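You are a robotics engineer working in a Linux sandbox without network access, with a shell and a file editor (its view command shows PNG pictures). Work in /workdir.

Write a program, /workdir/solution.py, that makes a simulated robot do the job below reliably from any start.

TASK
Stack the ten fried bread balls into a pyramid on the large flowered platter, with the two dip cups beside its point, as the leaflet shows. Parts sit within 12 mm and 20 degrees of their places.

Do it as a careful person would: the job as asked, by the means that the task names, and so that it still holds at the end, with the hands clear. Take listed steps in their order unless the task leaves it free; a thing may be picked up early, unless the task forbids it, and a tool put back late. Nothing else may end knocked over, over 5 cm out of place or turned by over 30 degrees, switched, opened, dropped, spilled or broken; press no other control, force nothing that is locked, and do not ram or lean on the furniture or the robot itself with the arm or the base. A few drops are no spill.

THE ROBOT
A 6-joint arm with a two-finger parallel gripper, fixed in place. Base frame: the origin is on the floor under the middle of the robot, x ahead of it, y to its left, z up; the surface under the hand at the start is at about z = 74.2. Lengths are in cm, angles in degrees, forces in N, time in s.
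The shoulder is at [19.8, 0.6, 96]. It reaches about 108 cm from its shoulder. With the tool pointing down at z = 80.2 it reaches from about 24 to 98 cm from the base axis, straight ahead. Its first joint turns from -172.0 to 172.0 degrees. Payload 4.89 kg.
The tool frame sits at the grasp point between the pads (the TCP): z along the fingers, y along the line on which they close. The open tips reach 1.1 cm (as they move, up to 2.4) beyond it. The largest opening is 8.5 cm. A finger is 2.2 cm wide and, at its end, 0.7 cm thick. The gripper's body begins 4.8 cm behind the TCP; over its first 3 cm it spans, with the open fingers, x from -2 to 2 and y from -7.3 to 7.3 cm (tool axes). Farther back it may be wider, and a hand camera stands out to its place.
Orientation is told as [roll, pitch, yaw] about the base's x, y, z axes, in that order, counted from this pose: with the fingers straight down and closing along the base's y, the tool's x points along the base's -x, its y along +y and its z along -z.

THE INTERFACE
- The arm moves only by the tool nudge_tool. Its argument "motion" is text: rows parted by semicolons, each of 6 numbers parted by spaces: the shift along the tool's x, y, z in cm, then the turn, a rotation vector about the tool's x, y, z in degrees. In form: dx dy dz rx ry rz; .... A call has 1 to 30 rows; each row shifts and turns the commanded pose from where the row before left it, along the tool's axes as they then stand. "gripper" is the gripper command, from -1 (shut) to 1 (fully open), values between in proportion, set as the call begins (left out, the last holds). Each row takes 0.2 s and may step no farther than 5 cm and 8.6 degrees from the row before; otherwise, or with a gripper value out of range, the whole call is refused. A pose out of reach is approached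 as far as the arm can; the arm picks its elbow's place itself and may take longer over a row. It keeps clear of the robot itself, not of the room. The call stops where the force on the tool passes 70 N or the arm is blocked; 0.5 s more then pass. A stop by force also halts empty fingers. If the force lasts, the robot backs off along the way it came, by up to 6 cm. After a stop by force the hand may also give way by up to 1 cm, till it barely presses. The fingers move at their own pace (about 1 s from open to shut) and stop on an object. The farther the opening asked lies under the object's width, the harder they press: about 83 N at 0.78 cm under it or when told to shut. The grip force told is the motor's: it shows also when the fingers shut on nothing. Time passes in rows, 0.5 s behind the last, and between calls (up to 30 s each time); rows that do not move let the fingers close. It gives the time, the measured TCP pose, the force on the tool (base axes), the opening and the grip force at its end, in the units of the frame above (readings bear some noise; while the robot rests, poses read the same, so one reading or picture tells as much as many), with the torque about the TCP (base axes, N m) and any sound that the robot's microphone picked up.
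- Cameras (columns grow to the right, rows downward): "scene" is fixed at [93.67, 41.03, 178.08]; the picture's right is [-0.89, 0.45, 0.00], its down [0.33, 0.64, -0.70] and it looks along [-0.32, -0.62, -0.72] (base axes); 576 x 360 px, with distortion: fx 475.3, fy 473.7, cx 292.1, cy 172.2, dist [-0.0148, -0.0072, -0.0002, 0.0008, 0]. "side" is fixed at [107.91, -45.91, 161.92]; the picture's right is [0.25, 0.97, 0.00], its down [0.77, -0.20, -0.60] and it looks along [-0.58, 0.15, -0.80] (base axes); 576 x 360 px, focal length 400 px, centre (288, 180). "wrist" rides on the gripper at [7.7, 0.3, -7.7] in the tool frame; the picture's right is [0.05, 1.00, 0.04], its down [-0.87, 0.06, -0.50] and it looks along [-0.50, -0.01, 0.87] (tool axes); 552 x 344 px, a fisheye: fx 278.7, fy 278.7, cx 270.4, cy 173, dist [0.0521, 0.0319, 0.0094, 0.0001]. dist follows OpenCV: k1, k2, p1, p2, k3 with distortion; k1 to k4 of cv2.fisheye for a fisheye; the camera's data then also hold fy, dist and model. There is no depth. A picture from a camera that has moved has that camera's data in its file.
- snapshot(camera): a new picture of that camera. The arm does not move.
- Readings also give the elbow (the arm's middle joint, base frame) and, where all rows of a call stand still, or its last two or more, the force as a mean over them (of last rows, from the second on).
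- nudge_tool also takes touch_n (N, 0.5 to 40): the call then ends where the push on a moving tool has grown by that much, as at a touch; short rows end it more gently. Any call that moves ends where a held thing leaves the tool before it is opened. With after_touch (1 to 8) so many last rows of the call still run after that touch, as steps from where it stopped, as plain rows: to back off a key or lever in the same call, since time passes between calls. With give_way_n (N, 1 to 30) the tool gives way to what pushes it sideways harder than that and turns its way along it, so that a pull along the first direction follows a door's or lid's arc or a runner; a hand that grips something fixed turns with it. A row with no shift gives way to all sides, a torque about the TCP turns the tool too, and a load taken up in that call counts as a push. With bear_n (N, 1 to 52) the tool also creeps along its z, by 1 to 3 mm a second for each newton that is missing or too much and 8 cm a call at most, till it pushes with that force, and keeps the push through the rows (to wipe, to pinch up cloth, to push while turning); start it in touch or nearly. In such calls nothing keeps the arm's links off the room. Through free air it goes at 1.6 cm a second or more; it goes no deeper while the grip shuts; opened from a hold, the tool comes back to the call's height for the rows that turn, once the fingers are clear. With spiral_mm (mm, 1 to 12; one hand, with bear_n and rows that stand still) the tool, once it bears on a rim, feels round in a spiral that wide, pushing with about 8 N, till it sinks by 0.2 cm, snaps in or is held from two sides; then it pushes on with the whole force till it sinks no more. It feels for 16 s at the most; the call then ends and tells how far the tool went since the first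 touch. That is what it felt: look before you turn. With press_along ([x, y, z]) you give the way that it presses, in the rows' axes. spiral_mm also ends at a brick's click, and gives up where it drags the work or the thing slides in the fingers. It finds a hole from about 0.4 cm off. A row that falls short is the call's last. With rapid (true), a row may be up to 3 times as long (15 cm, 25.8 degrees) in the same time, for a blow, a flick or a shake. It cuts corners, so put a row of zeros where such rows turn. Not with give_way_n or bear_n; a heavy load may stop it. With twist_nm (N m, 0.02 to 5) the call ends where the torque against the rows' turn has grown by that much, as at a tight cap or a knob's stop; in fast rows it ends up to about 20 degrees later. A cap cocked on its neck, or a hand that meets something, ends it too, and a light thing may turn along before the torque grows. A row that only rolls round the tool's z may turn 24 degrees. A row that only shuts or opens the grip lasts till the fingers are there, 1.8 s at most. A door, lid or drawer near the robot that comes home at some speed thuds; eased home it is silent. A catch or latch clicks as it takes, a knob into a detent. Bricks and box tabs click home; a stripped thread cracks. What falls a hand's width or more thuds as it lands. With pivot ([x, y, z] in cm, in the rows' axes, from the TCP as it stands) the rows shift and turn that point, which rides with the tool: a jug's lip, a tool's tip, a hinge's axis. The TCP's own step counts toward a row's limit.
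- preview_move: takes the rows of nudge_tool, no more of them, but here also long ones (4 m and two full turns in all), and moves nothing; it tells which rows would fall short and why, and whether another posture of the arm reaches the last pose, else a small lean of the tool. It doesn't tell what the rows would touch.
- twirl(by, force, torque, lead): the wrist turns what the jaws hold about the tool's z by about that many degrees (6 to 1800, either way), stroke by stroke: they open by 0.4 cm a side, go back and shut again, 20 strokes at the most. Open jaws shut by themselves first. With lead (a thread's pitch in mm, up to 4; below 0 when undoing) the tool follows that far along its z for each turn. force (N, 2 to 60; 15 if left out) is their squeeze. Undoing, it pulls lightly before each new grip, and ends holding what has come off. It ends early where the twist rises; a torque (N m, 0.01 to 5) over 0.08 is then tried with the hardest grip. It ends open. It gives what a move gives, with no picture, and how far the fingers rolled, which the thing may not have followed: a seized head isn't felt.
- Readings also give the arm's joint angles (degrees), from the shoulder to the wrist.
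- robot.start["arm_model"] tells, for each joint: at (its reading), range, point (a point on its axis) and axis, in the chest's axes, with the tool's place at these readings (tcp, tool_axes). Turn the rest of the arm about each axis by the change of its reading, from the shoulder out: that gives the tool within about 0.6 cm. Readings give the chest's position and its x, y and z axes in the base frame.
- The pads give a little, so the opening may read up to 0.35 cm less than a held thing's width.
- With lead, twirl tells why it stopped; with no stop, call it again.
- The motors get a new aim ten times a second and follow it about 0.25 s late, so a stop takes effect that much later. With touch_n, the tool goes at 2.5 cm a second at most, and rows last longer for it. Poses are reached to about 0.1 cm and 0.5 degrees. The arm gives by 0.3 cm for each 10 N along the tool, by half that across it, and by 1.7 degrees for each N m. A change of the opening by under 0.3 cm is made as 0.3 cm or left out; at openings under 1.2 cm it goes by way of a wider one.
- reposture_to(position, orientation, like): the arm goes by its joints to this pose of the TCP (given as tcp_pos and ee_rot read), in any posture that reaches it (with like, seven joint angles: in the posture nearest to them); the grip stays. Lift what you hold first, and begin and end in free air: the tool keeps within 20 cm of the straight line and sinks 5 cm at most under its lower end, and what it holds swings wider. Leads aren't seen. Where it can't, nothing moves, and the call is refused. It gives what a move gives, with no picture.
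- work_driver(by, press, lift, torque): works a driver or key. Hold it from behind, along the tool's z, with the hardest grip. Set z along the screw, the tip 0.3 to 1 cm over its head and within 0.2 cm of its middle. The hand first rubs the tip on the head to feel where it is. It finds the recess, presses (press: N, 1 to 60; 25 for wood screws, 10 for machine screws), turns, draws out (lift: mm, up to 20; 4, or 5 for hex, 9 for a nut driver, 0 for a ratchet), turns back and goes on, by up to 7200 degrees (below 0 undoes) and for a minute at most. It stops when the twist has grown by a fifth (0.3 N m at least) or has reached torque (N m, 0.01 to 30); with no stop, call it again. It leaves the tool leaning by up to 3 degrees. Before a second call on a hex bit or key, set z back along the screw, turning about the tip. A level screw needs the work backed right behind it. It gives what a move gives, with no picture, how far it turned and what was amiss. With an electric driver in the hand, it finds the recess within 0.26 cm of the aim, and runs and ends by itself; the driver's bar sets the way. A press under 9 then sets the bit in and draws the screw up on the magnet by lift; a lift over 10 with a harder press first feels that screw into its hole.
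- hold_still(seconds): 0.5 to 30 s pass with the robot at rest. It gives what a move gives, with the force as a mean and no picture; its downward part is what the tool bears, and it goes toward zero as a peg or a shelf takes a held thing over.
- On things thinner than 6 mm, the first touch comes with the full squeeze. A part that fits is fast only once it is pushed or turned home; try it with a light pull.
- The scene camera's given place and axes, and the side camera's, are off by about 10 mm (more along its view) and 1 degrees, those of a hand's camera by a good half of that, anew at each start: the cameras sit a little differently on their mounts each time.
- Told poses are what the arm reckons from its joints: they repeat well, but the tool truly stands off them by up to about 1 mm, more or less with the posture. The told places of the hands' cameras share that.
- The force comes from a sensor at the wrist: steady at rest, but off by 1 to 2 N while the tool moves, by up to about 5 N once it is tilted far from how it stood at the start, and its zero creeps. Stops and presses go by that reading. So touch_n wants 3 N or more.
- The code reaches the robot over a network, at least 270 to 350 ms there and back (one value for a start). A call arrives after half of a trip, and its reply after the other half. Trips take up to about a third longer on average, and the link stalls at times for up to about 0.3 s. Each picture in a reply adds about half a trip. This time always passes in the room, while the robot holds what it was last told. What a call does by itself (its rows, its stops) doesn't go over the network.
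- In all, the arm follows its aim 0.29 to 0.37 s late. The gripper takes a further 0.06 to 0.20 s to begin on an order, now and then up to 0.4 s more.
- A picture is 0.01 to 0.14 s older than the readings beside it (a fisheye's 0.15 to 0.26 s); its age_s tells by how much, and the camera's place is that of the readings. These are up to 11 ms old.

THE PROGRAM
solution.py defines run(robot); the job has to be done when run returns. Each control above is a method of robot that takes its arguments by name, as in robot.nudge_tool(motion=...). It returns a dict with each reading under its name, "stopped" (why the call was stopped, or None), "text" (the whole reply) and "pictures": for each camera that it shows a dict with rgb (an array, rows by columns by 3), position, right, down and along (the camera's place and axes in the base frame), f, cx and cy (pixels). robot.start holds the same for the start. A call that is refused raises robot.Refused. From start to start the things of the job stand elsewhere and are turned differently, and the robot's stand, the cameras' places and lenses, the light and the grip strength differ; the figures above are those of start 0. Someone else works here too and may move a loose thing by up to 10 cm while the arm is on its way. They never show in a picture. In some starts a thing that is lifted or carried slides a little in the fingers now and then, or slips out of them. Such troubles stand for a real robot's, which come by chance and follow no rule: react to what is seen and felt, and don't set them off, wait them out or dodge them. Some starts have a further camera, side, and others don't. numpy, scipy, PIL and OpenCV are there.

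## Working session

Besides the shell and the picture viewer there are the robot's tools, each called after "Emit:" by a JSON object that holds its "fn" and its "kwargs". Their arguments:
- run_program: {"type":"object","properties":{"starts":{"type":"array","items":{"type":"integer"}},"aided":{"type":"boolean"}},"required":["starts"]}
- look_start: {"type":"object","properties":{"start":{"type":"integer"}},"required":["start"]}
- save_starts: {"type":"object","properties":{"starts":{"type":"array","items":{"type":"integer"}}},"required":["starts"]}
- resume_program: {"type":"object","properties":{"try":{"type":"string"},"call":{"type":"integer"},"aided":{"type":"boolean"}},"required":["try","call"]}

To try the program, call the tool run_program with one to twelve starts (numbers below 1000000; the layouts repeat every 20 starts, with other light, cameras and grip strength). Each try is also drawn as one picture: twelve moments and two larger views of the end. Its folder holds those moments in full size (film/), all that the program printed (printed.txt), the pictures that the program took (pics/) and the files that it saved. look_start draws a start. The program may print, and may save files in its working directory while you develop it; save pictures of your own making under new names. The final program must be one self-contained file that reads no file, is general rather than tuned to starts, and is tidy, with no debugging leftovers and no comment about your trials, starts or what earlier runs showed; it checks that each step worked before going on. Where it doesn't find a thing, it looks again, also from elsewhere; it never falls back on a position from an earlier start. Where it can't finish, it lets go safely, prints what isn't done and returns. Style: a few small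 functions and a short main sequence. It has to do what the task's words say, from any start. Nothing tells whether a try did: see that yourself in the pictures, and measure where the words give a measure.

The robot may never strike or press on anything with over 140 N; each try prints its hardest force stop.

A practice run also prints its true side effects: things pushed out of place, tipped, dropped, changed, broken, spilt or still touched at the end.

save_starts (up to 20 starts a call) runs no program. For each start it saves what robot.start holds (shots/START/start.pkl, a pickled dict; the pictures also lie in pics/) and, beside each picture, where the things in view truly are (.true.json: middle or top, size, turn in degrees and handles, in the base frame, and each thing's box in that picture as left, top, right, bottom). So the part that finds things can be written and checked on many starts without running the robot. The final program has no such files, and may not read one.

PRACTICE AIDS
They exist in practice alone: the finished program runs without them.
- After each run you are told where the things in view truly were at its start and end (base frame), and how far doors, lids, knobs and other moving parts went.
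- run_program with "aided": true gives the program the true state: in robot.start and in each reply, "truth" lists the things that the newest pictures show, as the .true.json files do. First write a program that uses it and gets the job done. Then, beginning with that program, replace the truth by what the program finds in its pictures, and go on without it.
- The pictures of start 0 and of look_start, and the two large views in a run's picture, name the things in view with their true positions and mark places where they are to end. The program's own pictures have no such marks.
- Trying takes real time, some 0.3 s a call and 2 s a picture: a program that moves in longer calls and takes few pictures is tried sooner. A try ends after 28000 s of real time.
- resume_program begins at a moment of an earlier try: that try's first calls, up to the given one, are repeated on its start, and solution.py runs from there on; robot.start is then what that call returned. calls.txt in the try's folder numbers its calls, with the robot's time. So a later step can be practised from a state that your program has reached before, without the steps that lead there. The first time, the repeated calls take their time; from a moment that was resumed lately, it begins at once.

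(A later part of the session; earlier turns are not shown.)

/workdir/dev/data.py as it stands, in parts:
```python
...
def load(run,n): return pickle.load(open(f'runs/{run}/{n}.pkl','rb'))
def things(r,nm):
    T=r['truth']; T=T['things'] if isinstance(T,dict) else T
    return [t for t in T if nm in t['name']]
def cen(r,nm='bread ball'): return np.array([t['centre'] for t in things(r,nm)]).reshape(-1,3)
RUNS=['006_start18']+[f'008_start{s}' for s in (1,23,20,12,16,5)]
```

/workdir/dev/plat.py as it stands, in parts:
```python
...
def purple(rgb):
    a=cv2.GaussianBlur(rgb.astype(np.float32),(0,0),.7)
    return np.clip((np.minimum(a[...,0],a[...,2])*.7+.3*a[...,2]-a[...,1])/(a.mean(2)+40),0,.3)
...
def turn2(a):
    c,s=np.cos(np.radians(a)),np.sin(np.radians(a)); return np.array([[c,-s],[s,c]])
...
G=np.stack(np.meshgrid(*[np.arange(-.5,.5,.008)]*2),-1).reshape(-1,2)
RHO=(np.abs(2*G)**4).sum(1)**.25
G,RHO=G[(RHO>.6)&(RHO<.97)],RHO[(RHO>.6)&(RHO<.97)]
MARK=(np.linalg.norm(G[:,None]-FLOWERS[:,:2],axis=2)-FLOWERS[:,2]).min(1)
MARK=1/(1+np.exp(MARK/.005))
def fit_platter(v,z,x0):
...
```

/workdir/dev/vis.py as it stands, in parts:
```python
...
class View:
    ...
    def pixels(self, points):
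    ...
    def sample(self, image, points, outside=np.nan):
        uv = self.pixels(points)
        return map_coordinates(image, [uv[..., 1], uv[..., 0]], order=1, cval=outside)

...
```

```bash
cd /workdir; cat dev/t2.py; echo ------; cat dev/t3.py; echo -----; cat dev/data.py; echo ----; cat dev/aided_build.py
```

```text
import sys,time;sys.path.insert(0,'dev')
from data import *
from vis import *
np.set_printoptions(precision=2,suppress=True,linewidth=170)
M={}
for run in RUNS:
    names=[f'survey{k}' for k in range(3)]+[f'cal{k}' for k in range(5)]+['platter']
    rs=[load(run,n) for n in names]; pics=[q['pictures']['wrist'] for q in rs]
    T=np.unique(np.vstack([cen(q) for q in rs[:3]]),axis=0); D=things(rs[0],'bread ball')[0]['size'][0]
    W=things(load(run,'end1'),'flowered')[0]['size'][0]
    obs=[]
    for p in pics:
        v=View(p); o=[]
        for c,r,s in spot(v,'ball',76.6,2.2):
            d=norm(T[:,:2]-c[:2],axis=1)
            if d.min()<2.5 and s>.6: o.append((d.argmin(),*v.pixels(c),s,r/norm(c-v.origin)))
        obs.append(np.array(o).reshape(-1,5))
    def res(x):
        P=np.c_[x[7:].reshape(-1,2),np.full(len(T),x[6])]
        return np.concatenate([(View(p,x[:6]).pixels(P[o[:,0].astype(int)])-o[:,1:3]).ravel() for p,o in zip(pics,obs)]+[x[:6]*.3])
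    f=least_squares(res,np.r_[np.zeros(6),76.6,T[:,:2].ravel()+.5],loss='soft_l1',f_scale=.4)
    x=f.x;P=np.c_[x[7:].reshape(-1,2),np.full(len(T),x[6])]
    rad=np.concatenate([np.sin(np.arctan(o[:,4]))*norm(P[o[:,0].astype(int)]-View(p,x[:6]).origin,axis=1) for p,o in zip(pics[3:8],obs[3:8])])
    print(run,'mount',x[:6],'rms %.2f'%f.fun.std(),'err',(P-T).mean(0),np.abs(P-T).max(0),'D %.3f true %.1f  W*.163 %.3f ratio %.4f'%(2*np.median(rad),D,W*.163,2*np.median(rad)/W))
    M[run]=(x[:6],x[6],np.median(rad))
    e=[]
    for i in range(10):
        q=load(run,f'above{i}');v=View(q['pictures']['wrist'],x[:6]);B=cen(q)
        for c,r,s in spot(v,'ball',x[6],np.median(rad)):
            d=norm(B-c,axis=1)
            if norm(c-v.origin)<19: e.append([*(c-B[d.argmin()])[:2],2*r/W,s])
    e=np.array(e); print('    above',len(e),e.mean(0),e.std(0),np.abs(e[:,:2]).max(),e[:,3].min(),'ratio %.4f'%np.median(e[:,2]))
    for n,k,nm in (('cuphighmint','green','mint'),('cupabovemint','green','mint'),('cuphightoma','red','toma'),('cupabovetoma','red','toma')):
        q=load(run,n);v=View(q['pictures']['wrist'],x[:6]);t=things(q,nm)[0];c0=np.r_[t['centre'][:2],t['foot_top_z'][1]]
        print('   ',[((c-c0)[:2].round(2).tolist(),round(2*r/W,3).item(),round(s,2).item()) for c,r,s in spot(v,k,c0[2],.44*D) if norm(c-c0)<2],end='')
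    print('  top-zb %.3f'%((c0[2]-x[6])/D))
pickle.dump(M,open('dev/mounts.pkl','wb'))
------
import sys,time;sys.path.insert(0,'dev')
from data import *
from vis import *
from PIL import Image
np.set_printoptions(precision=2,suppress=True,linewidth=170)
M=pickle.load(open('dev/mounts.pkl','rb'))
def relief(a,b,centre,level):
    u=unit((b.origin-a.origin)*[1,1,0]); step=.07
    g=np.arange(-19,15,step); h=np.arange(-15,15,step)
    ground=centre+g[None,:,None]*u+h[:,None,None]*np.cross(UP,u)
    tops=[]
    for v in (a,b):
        t=v.sample(v.picture['rgb'][...,:2].mean(2,dtype=np.float32),ground,0)
        t=cv2.GaussianBlur(t,(0,0),.7)
        tops.append(np.clip(128+250*(t/(cv2.GaussianBlur(t,(0,0),6)+5)-1),0,255).astype(np.uint8))
    d=cv2.StereoSGBM_create(-4,64,5,P1=200,P2=1600,disp12MaxDiff=1,uniquenessRatio=10,preFilterCap=63,mode=cv2.STEREO_SGBM_MODE_HH).compute(*tops)/16*step
    m=cv2.erode((a.sample(a.tint('ball'),ground,0)>level).astype(np.uint8),np.ones((5,5)))
    good=(d>-4*step)&(m>0)
    k=d/(d+norm(b.origin-a.origin))
    P=ground+k[...,None]*(a.origin-ground)
    return P[good&(P[...,2]>centre[2])],np.where(good,P[...,2]-centre[2],0)
def spheres(P,r):
    _,i=np.unique(np.round(P/.2),axis=0,return_index=True); P=P[i]
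    rng=np.random.default_rng(0); out=[]
    from scipy.spatial import cKDTree
    while len(P)>50:
        seeds=P[rng.integers(len(P),size=200)]
        near=P[cKDTree(P).query(seeds,40)[1]]; mid=near.mean(1)
        n=np.linalg.svd(near-mid[:,None],full_matrices=False)[2][:,2]
        C=mid-r*n*np.sign(n[:,2:])
        c=C[(np.abs(norm(P-C[:,None],axis=2)-r)<.2).sum(1).argmax()]
        for _ in range(2):
            Q=P[np.abs(norm(P-c,axis=1)-r)<.3]
            c=least_squares(lambda c:norm(Q-c,axis=1)-r,c,loss='cauchy',f_scale=.07).x
        d=norm(P-c,axis=1)-r; n=(np.abs(d)<.15).sum()
        if n<50: break
        out.append((c,n)); P=P[d>.3]
    return out
ims=[];E=[]
for run in RUNS[1:]:
    m,zb,rad=M[run]
    for i in (2,5,6,7,8,9):
        qa,qb=load(run,f'checka{i}'),load(run,f'checkb{i}');a,b=[View(q['pictures']['wrist'],m) for q in(qa,qb)]
        pl=things(qa,'flowered')[0]; D=pl['size'][0]*.163
        c=np.r_[pl['centre'][:2],zb];B=cen(qa);B=B[norm(B[:,:2]-c[:2],axis=1)<12]
        t0=time.time();lv=.6*np.median(a.sample(a.tint('ball'),B+[0,0,1]))
        P,H=relief(a,b,c,lv);S=spheres(P,D/2)
        o=[]
        for p,n in S:
            j=norm(B-p,axis=1).argmin(); e=p-B[j]; e[2]-=zb-B[:,2].min(); o.append('%d:%.2f,%+.2f'%(n,norm(e[:2]),e[2]))
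            if n>250:E.append(e)
        print(run[4:],i+1,len(S),' '.join(o))
        if i in(5,9): ims.append(cv2.applyColorMap(np.clip(H*25,0,255).astype(np.uint8),cv2.COLORMAP_TURBO)[70:350,135:405,::-1])
print(np.mean(E,0),np.std(E,0),time.time()-t0)
Image.fromarray(np.vstack([np.hstack(ims[0::2]),np.hstack(ims[1::2])])).save('dev/z.jpg')
-----
import pickle,glob,numpy as np
def load(run,n): return pickle.load(open(f'runs/{run}/{n}.pkl','rb'))
def things(r,nm):
    T=r['truth']; T=T['things'] if isinstance(T,dict) else T
    return [t for t in T if nm in t['name']]
def cen(r,nm='bread ball'): return np.array([t['centre'] for t in things(r,nm)]).reshape(-1,3)
RUNS=['006_start18']+[f'008_start{s}' for s in (1,23,20,12,16,5)]
----
import pickle
import numpy as np, cv2
from scipy.spatial.transform import Rotation as Rot
np.set_printoptions(precision=2,suppress=True,linewidth=160)
DOWN=np.diag([-1.,1.,-1.])
def rot(yaw,pitch=0):
    return Rot.from_euler('yz',[-pitch,yaw],degrees=True).as_matrix()@DOWN
class Arm:
    def __init__(s,robot):
        s.r=robot; s.last=robot.start; s.sync(); s.n=0
    def meas(s):
        return np.array(s.last['tcp_pos'],float),Rot.from_euler('xyz',s.last['ee_rot'],degrees=True).as_matrix()@DOWN
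    def sync(s):
        s.p,s.R=s.meas()
    def move(s,p,R=None,step=4.,turn=8.,still=0,**kw):
        p=np.array(p,float); R=s.R if R is None else R
        if np.linalg.norm(p-s.p)>.7: s.sync(); still=max(still,1)
        rv=Rot.from_matrix(s.R.T@R).as_rotvec(degrees=True)
        n=int(max(1,np.ceil(np.linalg.norm(p-s.p)/step),np.ceil(np.linalg.norm(rv)/turn)))
        rows=[];Rc=s.R
        for i in range(n):
            rows.append(np.r_[Rc.T@(p-s.p)/n,rv/n]); Rc=Rc@Rot.from_rotvec(rv/n,degrees=True).as_matrix()
        rows+=[np.zeros(6)]*still
        s.p,s.R=p,R
        for i in range(0,len(rows),30):
            s.last=s.r.nudge_tool(motion='; '.join(' '.join('%.4f'%v for v in r) for r in rows[i:i+30]),**kw)
            if s.last['stopped']:
                print('stopped',s.last['stopped']); s.sync(); break
        return s.last
    def grip(s,w,rows=1):
        s.last=s.r.nudge_tool(motion='; '.join(['0 0 0 0 0 0']*rows),gripper=float(np.clip(w/8.5*2-1,-1,1)))
        return s.last
    def snap(s,name,cam='wrist'):
        r=s.r.snapshot(camera=cam)
        pickle.dump(r,open(f'{name}.pkl','wb'))
        return r
    def show(s,tag=''):
        l=s.last
        print(tag,'t',l['clock'],'cmd',s.p,'tcp',l['tcp_pos'],l['ee_rot'],'F',l['wrist_force'],'w',l['grip_width'],'gf',l['grip_force'],list(l['pictures']))
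import numpy as np, cv2, pickle
np.set_printoptions(precision=3,suppress=True,linewidth=160)
class View:
    def __init__(s,p):
        s.rgb=p['rgb']; s.o=np.array(p['position'],float)
        s.A=np.array([p['right'],p['down'],p['along']],float)
        s.K=np.array([[p['f'],0,p['cx']],[0,p.get('fy',p['f']),p['cy']],[0,0,1.]])
        s.fish=p.get('model')=='fisheye'
        s.d=np.array(p.get('dist',np.zeros(5)),float)
    def px(s,P):
        P=np.asarray(P,float); q=(P.reshape(-1,3)-s.o)@s.A.T
        if s.fish:
            r=np.hypot(q[:,0],q[:,1]); t=np.arctan2(r,q[:,2])
            td=t*(1+s.d[0]*t**2+s.d[1]*t**4+s.d[2]*t**6+s.d[3]*t**8)
            uv=q[:,:2]*(td/np.maximum(r,1e-9))[:,None]*[s.K[0,0],s.K[1,1]]+s.K[:2,2]
        else:
            uv=cv2.projectPoints(q[:,None],np.zeros(3),np.zeros(3),s.K,s.d)[0][:,0]
        return uv.reshape(P.shape[:-1]+(2,))
    def ray(s,uv):
        uv=np.asarray(uv,float); u=uv.reshape(-1,1,2)
        n=(cv2.fisheye.undistortPoints(u,s.K,s.d) if s.fish else cv2.undistortPoints(u,s.K,s.d))[:,0]
        d=np.c_[n,np.ones(len(n))]@s.A; d/=np.linalg.norm(d,axis=1)[:,None]
        return d.reshape(uv.shape[:-1]+(3,))
    def rect(s,o,X,Y,half,ppc):
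        g=(np.arange(int(2*half*ppc))+.5)/ppc-half
        P=np.array(o)+g[None,:,None]*np.array(X)-g[:,None,None]*np.array(Y)
        m=s.px(P).astype(np.float32)
        return cv2.remap(s.rgb,m[...,0],m[...,1],cv2.INTER_CUBIC)
from scipy.optimize import minimize
from scipy.ndimage import map_coordinates
# Purple marks on the platter's border as the leaflet draws them: x, y, radius in platter widths.
FLOWERS=np.array([[-.270,.459,.023],[.005,.461,.012],[-.083,.429,.031],[.075,.399,.032],[-.397,.392,.016],[-.323,.400,.012],
[.383,.359,.015],[-.205,.359,.011],[-.034,.325,.012],[-.419,.288,.038],[.410,.260,.045],[-.398,.071,.030],
[.326,.033,.011],[-.460,.004,.012],[.463,-.008,.011],[-.325,-.034,.011],[.402,-.075,.034],[-.409,-.260,.044],
[.423,-.295,.046],[.033,-.326,.012],[-.381,-.358,.015],[.204,-.361,.011],[-.070,-.399,.031],[.396,-.397,.017],
[.321,-.402,.012],[.083,-.428,.032],[.269,-.460,.021],[-.007,-.461,.012]])
def purple(rgb):
    a=cv2.GaussianBlur(rgb.astype(np.float32),(0,0),.7)
    return np.clip((np.minimum(a[...,0],a[...,2])*.7+.3*a[...,2]-a[...,1])/(a.mean(2)+40),0,.3)
def drawn(g,blur):
    d2=((g[...,None,:]-FLOWERS[:,:2])**2).sum(-1)
    s2=FLOWERS[:,2]**2/2+blur**2*2
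    return np.minimum((np.exp(-d2/s2)*FLOWERS[:,2]**2/s2).sum(-1),1)
def turn2(a):
    c,s=np.cos(np.radians(a)),np.sin(np.radians(a)); return np.array([[c,-s],[s,c]])
def search_platter(v,z):
    xs,ys=np.arange(0,120,.5),np.arange(-95,95,.5)
    P=np.stack(np.broadcast_arrays(xs[:,None],ys[None],z),-1)
    m=v.px(P).astype(np.float32)
    top=cv2.GaussianBlur(cv2.remap(purple(v.rgb),m[...,0],m[...,1],cv2.INTER_LINEAR),(0,0),1.2)
    top+=np.random.default_rng(0).normal(0,.005,top.shape).astype(np.float32)
    g=np.stack(np.meshgrid(*[np.arange(-32,33)*.5]*2,indexing='ij'),-1)
    best=(-1,)
    for W in (25,27,29):
        for yaw in range(0,180,8):
            t=drawn(g@turn2(yaw)/W,.025).astype(np.float32)
            _,sc,_,(j,i)=cv2.minMaxLoc(cv2.matchTemplate(top,t,cv2.TM_CCOEFF_NORMED))
            best=max(best,(sc,xs[i]+16,ys[j]+16,yaw,W))
    return best
G=np.stack(np.meshgrid(*[np.arange(-.5,.5,.008)]*2),-1).reshape(-1,2)
RHO=(np.abs(2*G)**4).sum(1)**.25
G,RHO=G[(RHO>.6)&(RHO<.97)],RHO[(RHO>.6)&(RHO<.97)]
MARK=(np.linalg.norm(G[:,None]-FLOWERS[:,:2],axis=2)-FLOWERS[:,2]).min(1)
MARK=1/(1+np.exp(MARK/.005))
def fit_platter(v,z,x0):
    pm=cv2.GaussianBlur(purple(v.rgb),(0,0),1.)
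    def cost(x):
        P=np.c_[x[:2]+x[3]*G@turn2(x[2]).T,z+x[3]*.05*np.clip((RHO-.72)/.28,0,1)]
        uv=v.px(P); s=map_coordinates(pm,uv.T[::-1],order=1)
        return -np.corrcoef(s,MARK)[0,1]
    x0=np.array(x0,float)
    r=minimize(cost,x0,method='Nelder-Mead',options=dict(initial_simplex=x0+np.r_[np.zeros((1,4)),np.diag([.5,.5,3,.8])],xatol=.01,fatol=1e-4))
    return -r.fun,r.x
np.set_printoptions(precision=2)
def run(robot):
    import io,contextlib
    with open('log.txt','w') as f, contextlib.redirect_stdout(f): run1(robot)
def run1(robot):
    a=Arm(robot)
    tr=lambda r:(r['truth']['things'] if isinstance(r['truth'],dict) else r['truth'])
    T=tr(robot.start)
    balls=[np.array(t['centre']) for t in T if 'ball' in t['name']]
    cups={t['name'][:4]:t for t in T if 'cup' in t['name']}
    D=[t['size'][0] for t in T if 'ball' in t['name']][0]
    zb=balls[0][2]; table=cups['mint']['foot_top_z'][0]
    b=search_platter(View(robot.start['pictures']['scene']),75.3)
    bear=np.degrees(np.arctan2(b[2],b[1])); yaw=(b[3]-bear+180)%180-180+bear
    w=robot.start['pictures']['wrist']; camt=DOWN@(w['position']-np.array(robot.start['tcp_pos'])); al=DOWN@w['along']; dn=DOWN@w['down']
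    sight=np.array([-.26,0,.966])
    def look(c,d,yw,pt,name):
        R=rot(yw,pt); a.move(np.array(c)-R@(camt+d*sight),R,still=2); return a.snap(name)
    a.move([a.p[0],a.p[1],108])
    pc=np.array([b[1],b[2],75.])
    R=rot(bear); a.move(np.r_[(pc-R@(camt+30*sight))[:2],108],R)
    for k,db in enumerate((28,0,-28)):
        look(np.r_[turn2(db)@pc[:2],75],42,bear+db,0,f'survey{k}')
    near=min(balls,key=lambda p:np.hypot(*p[:2])); c=np.mean([p for p in balls if np.linalg.norm(p-near)<20],0); cb=np.degrees(np.arctan2(c[1],c[0]))
    for k,(d,y,p) in enumerate([(26,-70,0),(22,-30,-15),(24,0,20),(30,35,-10),(22,70,5)]):
        look(c,d,cb+y,p,f'cal{k}')
    r=look(pc,32,bear,-8,'platter')
    sc,x=fit_platter(View(r['pictures']['wrist']),table+.4,[b[1],b[2],yaw,b[4]]); print('platter',sc,x)
    for t in T+tr(r):
        if 'flowered' in t['name']: x=np.array([*t['centre'][:2],t['yaw'],t['size'][0]]); print('true',x)
    s=D+.2; h=np.sqrt(D*D-s*s/3)*.975; q=s/np.sqrt(3)
    P=lambda rr,an,z:np.r_[x[:2]+turn2(x[2])@(np.array([0,.0807*x[3]])+turn2(an)@[rr,0]),z]
    slots=[(q,90,0),(q,210,0),(q,330,0),(2*q,30,0),(2*q,150,0),(2*q,270,0),(q,30,1),(q,150,1),(q,270,1),(0,90,2)]
    balls.sort(key=lambda p:np.hypot(*p[:2]))
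    def nearest(r,p,nm='ball'):
        t=min([t for t in tr(r) if nm in t['name']],key=lambda t:np.linalg.norm(np.array(t['centre'])-p)); return np.array(t['centre']),t['tilt']
    def mf(): return a.last.get('mean force')
    G=np.array([0,0,1.3])
    for i,(rr,an,lv) in enumerate(slots):
        c=balls[i]; cb=np.degrees(np.arctan2(c[1],c[0])); oth=balls[i+1:]
        def clear(y):
            f=turn2(y)@[0,D/2+1.2]
            return min([np.linalg.norm(c[:2]+sg*f-o[:2]) for o in oth for sg in(1,-1)]+[4.8])-abs(y-cb)*.002
        y=max(np.arange(cb-80,cb+81,5),key=clear); R=rot(y)
        zc=zb+D+1.5+1.3+h*min(lv,1)
        a.move(np.r_[c[:2],max(zc,a.p[2])],R,gripper=(D+1.6)/4.25-1)
        a.move(c+[0,0,6],R,still=2); r=a.snap(f'above{i}'); c2,_=nearest(r,c)
        if np.linalg.norm(c2-c)>.3: print('MOVED',c,c2); c=c2; a.move(c+[0,0,6])
        a.move(c+G,R,step=1.5); a.grip(D+.36); a.grip(D+.05); a.grip(D-.27,2); gf=(a.last['grip_width'],a.last['grip_force'])
        a.snap(f'grip{i}')
        a.move(np.r_[c[:2],zc],step=2); r=a.snap(f'lift{i}'); h0=nearest(r,a.p); h0=(h0[0]-a.p+G,h0[1])
        p=P(rr,an,zb+lv*h); y0=y; y=np.clip((x[2]+an-bear+13+180)%360-180,-160,160)+bear-13; R=rot(y)
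        a.move(np.r_[(p[:2]+c[:2])/2,zc],rot((y+y0)/2),step=3,turn=7)
        a.move(np.r_[p[:2],zc],R,step=3,turn=7,still=2); r=a.snap(f'high{i}'); h1=nearest(r,a.p); h1=(h1[0]-a.p+G,h1[1])
        a.move(p+G+[0,0,1.],step=1.5,still=4); r=a.snap(f'hover{i}'); hb,_=nearest(r,a.p)
        print(i,'inhand',*h0,*h1,hb-a.p+G,'w',gf,a.last['grip_width'],a.last['grip_force'])
        f0=mf()[2]; fs=[]
        for dz in np.arange(.45,-.5,-.15):
            a.move(p+G+[0,0,dz],still=4); fs.append(round(mf()[2]-f0,2))
            if fs[-1]>1.1: break
        print('   dz %.2f'%dz,fs,a.last['tcp_pos'][2]-a.p[2])
        a.grip(D+.5,2); a.move(np.r_[p[:2],p[2]+8],step=1.5,still=2); r=a.snap(f'after{i}'); e,tl=nearest(r,p); print('   placed',e-p,tl)
        if i in (2,5,6,7,8,9):
            a.move(np.r_[p[:2],zb+17]); r=look(P(0,0,zb)+np.r_[turn2(bear)@[0,2.5],0],27,bear,-12,f'checka{i}'); look(P(0,0,zb)-np.r_[turn2(bear)@[0,2.5],0],27,bear,-12,f'checkb{i}')
    for nm,sx in (('mint',1),('toma',-1)):
        t=cups[nm]; c=np.array(t['centre']); c[2]=t['foot_top_z'][1]; cb=np.degrees(np.arctan2(c[1],c[0]))
        a.move(np.r_[c[:2],zb+16],rot(cb),gripper=.7,still=2); a.snap('cuphigh'+nm); a.move(c+[0,0,5],still=2); r=a.snap('cupabove'+nm)
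        c[:2]=nearest(r,c,nm)[0][:2]; a.move(c+[0,0,5])
        a.move(c+[0,0,.3],step=1.5)
        for wd in ((.05,-.27) if sx>0 else (.05,-.27,-.58)):
            a.grip(t['size'][0]+wd,3); print('cup',t['size'],wd,a.last['grip_width'],a.last['grip_force'])
        a.snap('cupgrip'+nm)
        a.move(np.r_[c[:2],zb+15],step=2)
        p=np.r_[x[:2]+turn2(x[2])@[.227*sx*x[3],-.219*x[3]],c[2]+.3]
        a.move(np.r_[p[:2],zb+15],rot((x[2]+90+50*sx-bear+180)%360-180+bear),step=3,turn=7); a.move(p+[0,0,1.5],step=2,still=4); r=a.snap('cuphover'+nm); print('inhand',nearest(r,p,nm),a.p)
        f0=mf()[2]; fs=[]
        for dz in np.arange(.9,0,-.15):
            a.move(p+[0,0,dz],still=4); fs.append(round(mf()[2]-f0,2))
            if fs[-1]>1.1: break
        print('   dz %.2f'%dz,fs)
        a.grip(D+1,2); a.move(np.r_[p[:2],p[2]+6],step=2,still=2); r=a.snap('cupafter'+nm); print('   placed',nearest(r,p,nm),p)
        a.move(np.r_[p[:2],zb+17])
    for k,y in enumerate((-50,0,50)): r=look(P(0,0,zb),30,bear+y,0,f'end{k}')
    robot.hold_still(seconds=20); r=a.snap('end3')
    print('   all',[np.round(nearest(r,P(*k[:2],zb+k[2]*h))[0]-P(*k[:2],zb+k[2]*h),1).tolist() for k in slots])
```

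View /workdir/start0/pics/000_scene.png

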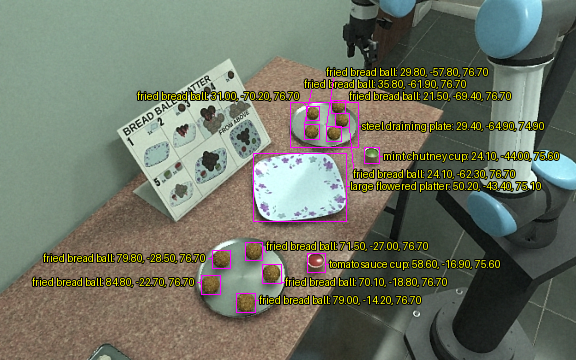

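```bash
cd /workdir; ls shots/11 shots/11/pics; python -c "
import json,glob,numpy as np,pickle
np.set_printoptions(precision=1,suppress=True,linewidth=200)
j=json.load(open(glob.glob('shots/11/pics/*scene*.true.json')[0]))
T=j['things'] if isinstance(j,dict) else j
for t in T:
    if 'bread ball' not in t['name']: print({k:v for k,v in t.items() if k!='box'})
s=pickle.load(open('shots/11/start.pkl','rb'))
print(s.keys()); print(s['arm_model'])
"; ls runs/008_start1 | head -20; tail -5 runs/008_start1/calls.txt; nproc
```

```text
shots/11:
pics
start.pkl

shots/11/pics:
000_scene.json
000_scene.png
000_scene.true.json
000_side.json
000_side.png
000_side.true.json
000_wrist.json
000_wrist.png
000_wrist.true.json
{'name': 'tomato sauce cup', 'centre': [58.4, -8.1, 75.3], 'size': [4.5, 4.5, 3.1], 'yaw': 149.0, 'tilt': 0, 'foot_top_z': [73.8, 76.9]}
{'name': 'mint chutney cup', 'centre': [80.2, 16.2, 75.3], 'size': [4.5, 4.5, 3.1], 'yaw': 63.0, 'tilt': 0, 'foot_top_z': [73.8, 76.9]}
{'name': 'steel draining plate', 'centre': [65.0, -40.7, 74.5], 'size': [22.7, 22.3, 1.4], 'yaw': 67.0, 'tilt': 0, 'foot_top_z': [73.8, 75.2]}
dict_keys(['stopped', 'text', 'clock', 'tcp_pos', 'ee_rot', 'wrist_force', 'moment', 'grip_width', 'grip_force', 'joint angles', 'elbow', 'chest position', 'chest axes', 'pictures', 'arm_model'])
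{'at': [-61.51, 7.16, 0.0, 102.4, 109.57, 90.05, -61.5], 'range': [[-170.0, 170.0], [-95.0, 112.0], [0.0, 0.0], [2.0, 164.0], [-66.0, 273.0], [-170.0, 170.0], [-175.0, 175.0]], 'point': [[6.0, 0.0, 0.0], [18.13, 6.58, 0.0], [18.13, 6.58, 0.0], [9.14, -4.32, 42.17], [26.76, -36.79, 29.05], [37.92, -30.73, 29.05], [42.69, -39.52, 19.05]], 'axis': [[0.0, 0.0, 1.0], [0.8789, 0.477, 0.0], [0.0, 0.0, 0.0], [0.8789, 0.477, 0.0], [-0.8789, -0.477, 0.0], [-0.477, 0.8789, -0.0002], [-0.0007, -0.0006, -1.0]], 'slides': [False, False, False, False, False, False, False], 'tcp': [42.68, -39.53, 4.84], 'tool_axes': [[-1.0, 0.0002, 0.0007], [0.0002, 1.0, -0.0006], [-0.0007, -0.0006, -1.0]]}
above0.pkl
above1.pkl
above2.pkl
above3.pkl
above4.pkl
above5.pkl
above6.pkl
above7.pkl
above8.pkl
above9.pkl
after0.pkl
after1.pkl
after2.pkl
after3.pkl
after4.pkl
after5.pkl
after6.pkl
after7.pkl
after8.pkl
after9.pkl
313 544.8 s snapshot
314 547.8 s nudge_tool
315 548.1 s snapshot
316 569.2 s hold_still
317 569.5 s snapshot
2
```

```bash
cd /workdir; cat > dev/lay.py <<'E'
import json,glob,numpy as np,pickle
def layout(s):
    out=[]
    for f in glob.glob(f'/workdir/shots/{s}/pics/*.true.json'):
        j=json.load(open(f)); T=j['things'] if isinstance(j,dict) else j
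        for t in T:
            if 'centre' in t and not any(o['name']==t['name'] and np.allclose(o['centre'],t['centre'],atol=.3) for o in out): out.append(t)
    return out
E
python - <<'E'
import sys;sys.path.insert(0,'/workdir/dev')
from lay import *
import cv2
ims=[]
for s in range(20):
    L=layout(s); im=np.full((260,320,3),255,np.uint8)
    B=np.array([t['centre'][:2] for t in L if 'bread ball' in t['name']]); m=B.mean(0); b=np.arctan2(m[1],m[0])
    R=np.array([[np.sin(b),-np.cos(b)],[-np.cos(b),-np.sin(b)]])
    P=lambda p:tuple(int(v) for v in (R@np.array(p[:2])*2+[160,250]))
    cv2.circle(im,P([6,0]),int(2*90),(200,200,200),1);cv2.circle(im,P([6,0]),4,(0,0,0),-1)
    for t in L:
        n=t['name'];c=t['centre']
        if 'bread ball' in n: cv2.circle(im,P(c),4,(0,120,200),-1)
        elif 'tomato' in n: cv2.circle(im,P(c),4,(0,0,255),-1)
        elif 'mint' in n: cv2.circle(im,P(c),4,(0,180,0),-1)
        elif 'draining' in n: cv2.circle(im,P(c),int(t['size'][0]),(120,120,120),1)
        else:
            a=np.radians(t.get('yaw',0));M=np.array([[np.cos(a),-np.sin(a)],[np.sin(a),np.cos(a)]])
            q=np.array([P(np.array(c[:2])+M@(np.array(t['size'][:2])/2*k)) for k in([1,1],[1,-1],[-1,-1],[-1,1])])
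            cv2.polylines(im,[q],True,(200,0,200) if 'flowered' in n else (255,0,0) if 'leaflet' in n else (150,150,0),1)
    st=pickle.load(open(f'/workdir/shots/{s}/start.pkl','rb')); cv2.drawMarker(im,P(st['tcp_pos']),(0,0,0),0,8)
    cv2.putText(im,'%d z%.0f n%d'%(s,st['tcp_pos'][2],len(B)),(3,15),0,.5,(0,0,0)); cv2.rectangle(im,(0,0),(319,259),(0,0,0))
    ims.append(im)
cv2.imwrite('/workdir/dev/z.png',np.vstack([np.hstack(ims[i*5:i*5+5]) for i in range(4)]))
E
```

```text
(no output)
```

View /workdir/dev/z.png

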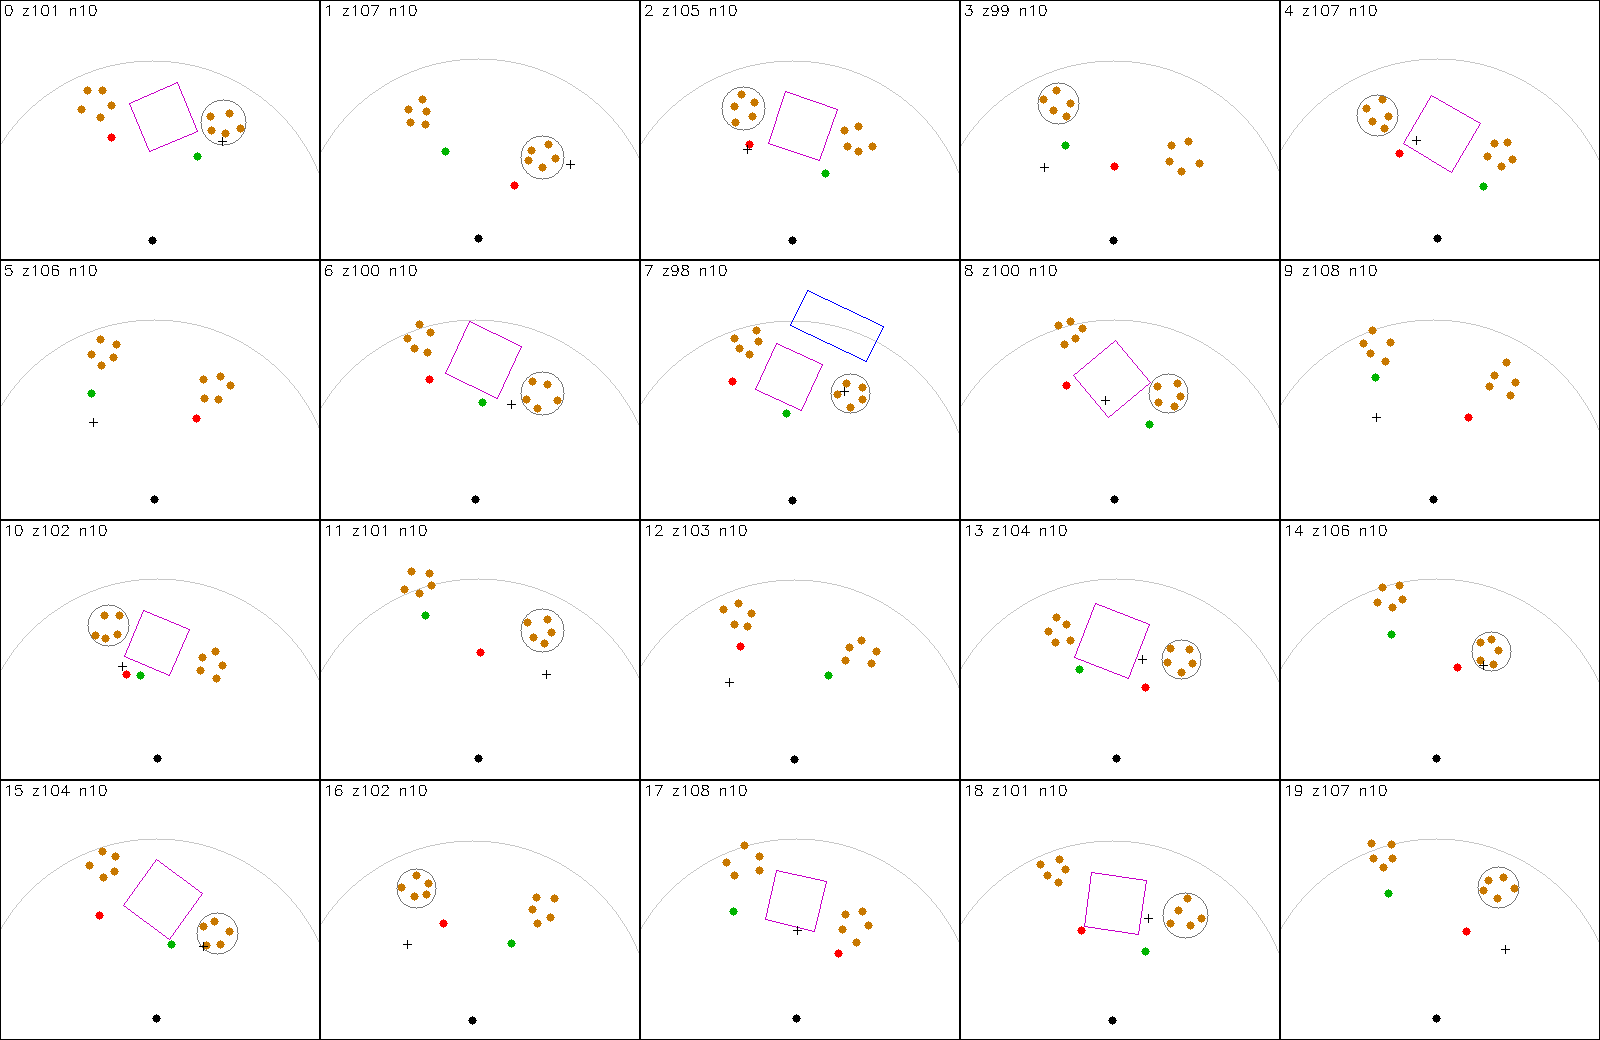

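```bash
cd /workdir; ls runs/008_start1 | grep -v pkl; ls runs/008_start1/pics | head -4; cat runs/008_start1/printed.txt | head; cat > dev/t4.py <<'E'
import sys,time;sys.path.insert(0,'dev')
from data import *
from vis import *
exec(open('dev/plat.py').read())
np.set_printoptions(precision=2,suppress=True,linewidth=170)
M=pickle.load(open('dev/mounts.pkl','rb'))
def fitp(v,z,x0):
    pm=cv2.GaussianBlur(purple(v.picture['rgb']),(0,0),1.)
    def cost(x):
        P=np.c_[x[:2]+x0[3]*G@turn2(x[2]).T,z+x0[3]*.05*np.clip((RHO-.72)/.28,0,1)]
        s=v.sample(pm,P); ok=~np.isnan(s)
        return -np.corrcoef(s[ok],MARK[ok])[0,1]
    r=minimize(cost,x0[:3],method='Nelder-Mead',options=dict(initial_simplex=x0[:3]+np.r_[np.zeros((1,3)),np.diag([.5,.5,3])],xatol=.01,fatol=1e-4))
    return -r.fun,r.x-x0[:3],-cost(x0),-cost(x0+[1,0,0,0])
def grain(v):
    g=v.picture['rgb'][...,:2].mean(2,dtype=np.float32)
    return cv2.GaussianBlur(g,(0,0),1.)/(cv2.GaussianBlur(g,(0,0),5)+5)
for run in RUNS[1:]:
    m,zb,rad=M[run]
    pl=things(load(run,'end1'),'flowered')[0]; x=np.array([*pl['centre'][:2],pl['yaw'],pl['size'][0]]); D=x[3]*.163
    v=View(load(run,'checka9')['pictures']['wrist'],m); v.rgb=v.picture['rgb']; v.px=v.pixels
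    sc,xf=fit_platter(v,zb-D/2,x); print(run,'fit',round(sc,2),xf-x,end=' ')
    v=View(load(run,'checkb2')['pictures']['wrist'],m); v.rgb=v.picture['rgb']; v.px=v.pixels
    sc,xf=fit_platter(v,zb-D/2,x); print(round(sc,2),xf-x)
    o=[];S=[]
    for i in range(10):
        v=View(load(run,f'high{i}')['pictures']['wrist'],m)
        sc,d,s0,s1=fitp(v,zb-D/2,xf); o.append([sc,norm(d[:2]),d[2],s0,s1])
        q=load(run,f'grip{i}'); g=View(q['pictures']['wrist'],m); qh=load(run,f'high{i}'); B=cen(qh); c=B[B[:,2].argmax()]
        uv=tuple(v.pixels(c))
        _,s,_,at=cv2.minMaxLoc(cv2.matchTemplate(cv2.getRectSubPix(grain(v),(91,91),uv),cv2.getRectSubPix(grain(g),(51,51),uv),cv2.TM_CCOEFF_NORMED))
        S.append('%.2f(%d,%d)'%(s,at[0]-20,at[1]-20))
    print(np.array(o).T); print('  ',*S)
E
python dev/t4.py; python - <<'E'
import pickle,numpy as np
for s in range(0,40,3):
    st=pickle.load(open(f'/workdir/shots/{s}/start.pkl','rb')); print(st['chest position'],st['arm_model']['point'][0],st['ee_rot'],end='|')
E
```

```text
calls.txt
film
film.png
log.txt
pics
printed.txt
solution.py
000_scene.json
000_scene.png
000_side.json
000_side.png
008_start1 fit 0.76 [ 0.1  -0.11  0.16  0.27] 0.75 [ 0.14 -0.09  0.18  0.2 ]
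[[ 0.75  0.76  0.83  0.78  0.76  0.77  0.82  0.78  0.72  0.79]
 [ 0.13  0.15  0.17  0.12  0.14  0.15  0.12  0.09  0.14  0.13]
 [-0.03  0.15 -0.11  0.01  0.04 -0.02  0.01  0.19  0.08  0.1 ]
 [ 0.74  0.73  0.8   0.77  0.74  0.76  0.8   0.77  0.7   0.78]
 [ 0.38  0.22  0.33  0.29  0.26  0.32  0.3   0.34  0.26  0.45]]
   0.91(0,0) 0.72(0,0) 0.72(-1,-1) 0.80(1,-2) 0.81(0,0) 0.49(2,-1) 0.82(0,0) 0.86(0,0) 0.71(0,0) 0.72(-3,-1)
008_start23 fit 0.84 [ 0.02 -0.05  0.24  0.34] 0.85 [ 0.05 -0.    0.24  0.31]
[[ 0.79  0.84  0.78  0.79  0.76  0.78  0.82  0.8   0.8   0.81]
 [ 0.15  0.16  0.18  0.08  0.08  0.1   0.1   0.11  0.08  0.15]
 [-0.15  0.2   0.05 -0.01  0.    0.3   0.1   0.08  0.08  0.04]
 [ 0.77  0.82  0.77  0.78  0.76  0.78  0.81  0.79  0.79  0.8 ]
 [ 0.49  0.39  0.35  0.38  0.36  0.41  0.38  0.43  0.41  0.51]]
   0.89(0,0) 0.65(0,0) 0.82(0,0) 0.89(0,0) 0.64(0,0) 0.80(0,0) 0.73(0,0) 0.88(0,0) 0.82(0,0) 0.96(0,0)
008_start20 fit 0.78 [-0.07 -0.12 -0.55  0.26] 0.79 [-0.05 -0.08 -0.56  0.24]
[[ 0.78  0.82  0.68  0.79  0.77  0.77  0.82  0.8   0.76  0.8 ]
 [ 0.15  0.1   0.15  0.1   0.09  0.1   0.13  0.07  0.09  0.14]
 [-0.04  0.11  0.01  0.03  0.03  0.22 -0.08  0.08  0.17  0.12]
 [ 0.76  0.81  0.67  0.78  0.76  0.76  0.8   0.79  0.75  0.78]
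 [ 0.34  0.33  0.18  0.19  0.33  0.41  0.18  0.34  0.35  0.37]]
   0.83(0,0) 0.86(0,0) 0.66(0,0) 0.62(-1,-2) 0.86(0,0) 0.83(0,0) 0.73(0,0) 0.85(0,0) 0.86(0,0) 0.80(1,0)
008_start12 fit 0.86 [0.02 0.03 0.15 0.13] 0.87 [0.04 0.1  0.27 0.09]
[[ 0.79  0.82  0.79  0.8   0.77  0.74  0.83  0.8   0.72  0.81]
 [ 0.11  0.11  0.17  0.09  0.05  0.1   0.11  0.06  0.12  0.09]
 [-0.12 -0.1  -0.29 -0.1  -0.1  -0.11 -0.12 -0.13 -0.2  -0.09]
 [ 0.78  0.81  0.76  0.8   0.77  0.73  0.82  0.8   0.71  0.8 ]
 [ 0.42  0.33  0.26  0.29  0.37  0.35  0.26  0.37  0.25  0.42]]
   0.87(0,0) 0.71(0,0) 0.65(-2,0) 0.78(0,0) 0.87(0,0) 0.73(0,0) 0.80(0,0) 0.93(0,0) 0.80(0,0) 0.74(0,0)
008_start16 fit 0.77 [-0.02 -0.07  0.29  0.23] 0.75 [ 0.01 -0.01  0.27  0.24]
[[ 0.77  0.76  0.83  0.8   0.75  0.77  0.83  0.78  0.79  0.82]
 [ 0.1   0.12  0.18  0.09  0.09  0.08  0.12  0.06  0.08  0.15]
 [ 0.11  0.09  0.08  0.06  0.    0.1   0.09  0.05  0.01 -0.13]
 [ 0.76  0.75  0.8   0.79  0.75  0.76  0.81  0.77  0.79  0.8 ]
 [ 0.38  0.24  0.29  0.28  0.34  0.37  0.24  0.34  0.35  0.47]]
   0.82(0,0) 0.72(0,0) 0.74(0,0) 0.81(0,0) 0.74(1,0) 0.71(0,0) 0.81(0,0) 0.90(0,0) 0.75(0,0) 0.78(0,0)
008_start5 fit 0.78 [ 0.06 -0.02 -0.41  0.32] 0.77 [ 0.08  0.08 -0.4   0.32]
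[[ 0.78  0.77  0.77  0.79  0.75  0.75  0.82  0.81  0.74  0.82]
 [ 0.18  0.13  0.25  0.19  0.1   0.19  0.2   0.11  0.1   0.2 ]
 [-0.11  0.13  0.    0.05  0.12 -0.02  0.12  0.07  0.07  0.04]
 [ 0.76  0.76  0.74  0.76  0.74  0.73  0.78  0.8   0.73  0.79]
 [ 0.45  0.3   0.27  0.28  0.38  0.33  0.3   0.43  0.32  0.5 ]]
   0.92(0,0) 0.82(0,0) 0.85(0,0) 0.84(0,0) 0.81(0,0) 0.85(0,0) 0.81(0,0) 0.94(0,0) 0.79(0,0) 0.86(0,0)
[0.0, 0.0, 96.0] [6.0, 0.0, 0.0] [0.0, 0.0, 0.0]|[0.01, 0.0, 96.0] [6.0, 0.0, 0.0] [0.1, 0.1, 0.0]|[-0.0, -0.01, 95.99] [6.0, 0.0, 0.0] [-0.1, 0.0, 0.0]|[0.01, 0.01, 96.0] [6.0, 0.0, 0.0] [0.0, -0.1, -0.1]|[-0.0, 0.01, 96.0] [6.0, 0.0, 0.0] [-0.2, 0.2, 0.0]|[0.0, -0.01, 95.99] [6.0, 0.0, 0.0] [0.0, 0.0, 0.0]|[-0.0, 0.01, 95.99] [6.0, 0.0, 0.0] [0.0, 0.0, 0.0]|[0.02, -0.0, 95.99] [6.0, 0.0, 0.0] [0.0, 0.0, 0.0]|[-0.0, 0.0, 95.99] [6.0, 0.0, 0.0] [0.0, 0.0, 0.0]|[-0.02, 0.02, 95.99] [6.0, 0.0, 0.0] [0.0, 0.0, 0.0]|[0.0, -0.02, 96.01] [6.0, 0.0, 0.0] [0.0, 0.0, 0.0]|[0.01, 0.0, 95.99] [6.0, 0.0, 0.0] [0.0, -0.1, -0.1]|[-0.01, 0.01, 96.01] [6.0, 0.0, 0.0] [0.0, 0.0, 0.0]|[-0.01, 0.01, 96.0] [6.0, 0.0, 0.0] [0.0, 0.0, 0.1]|
```

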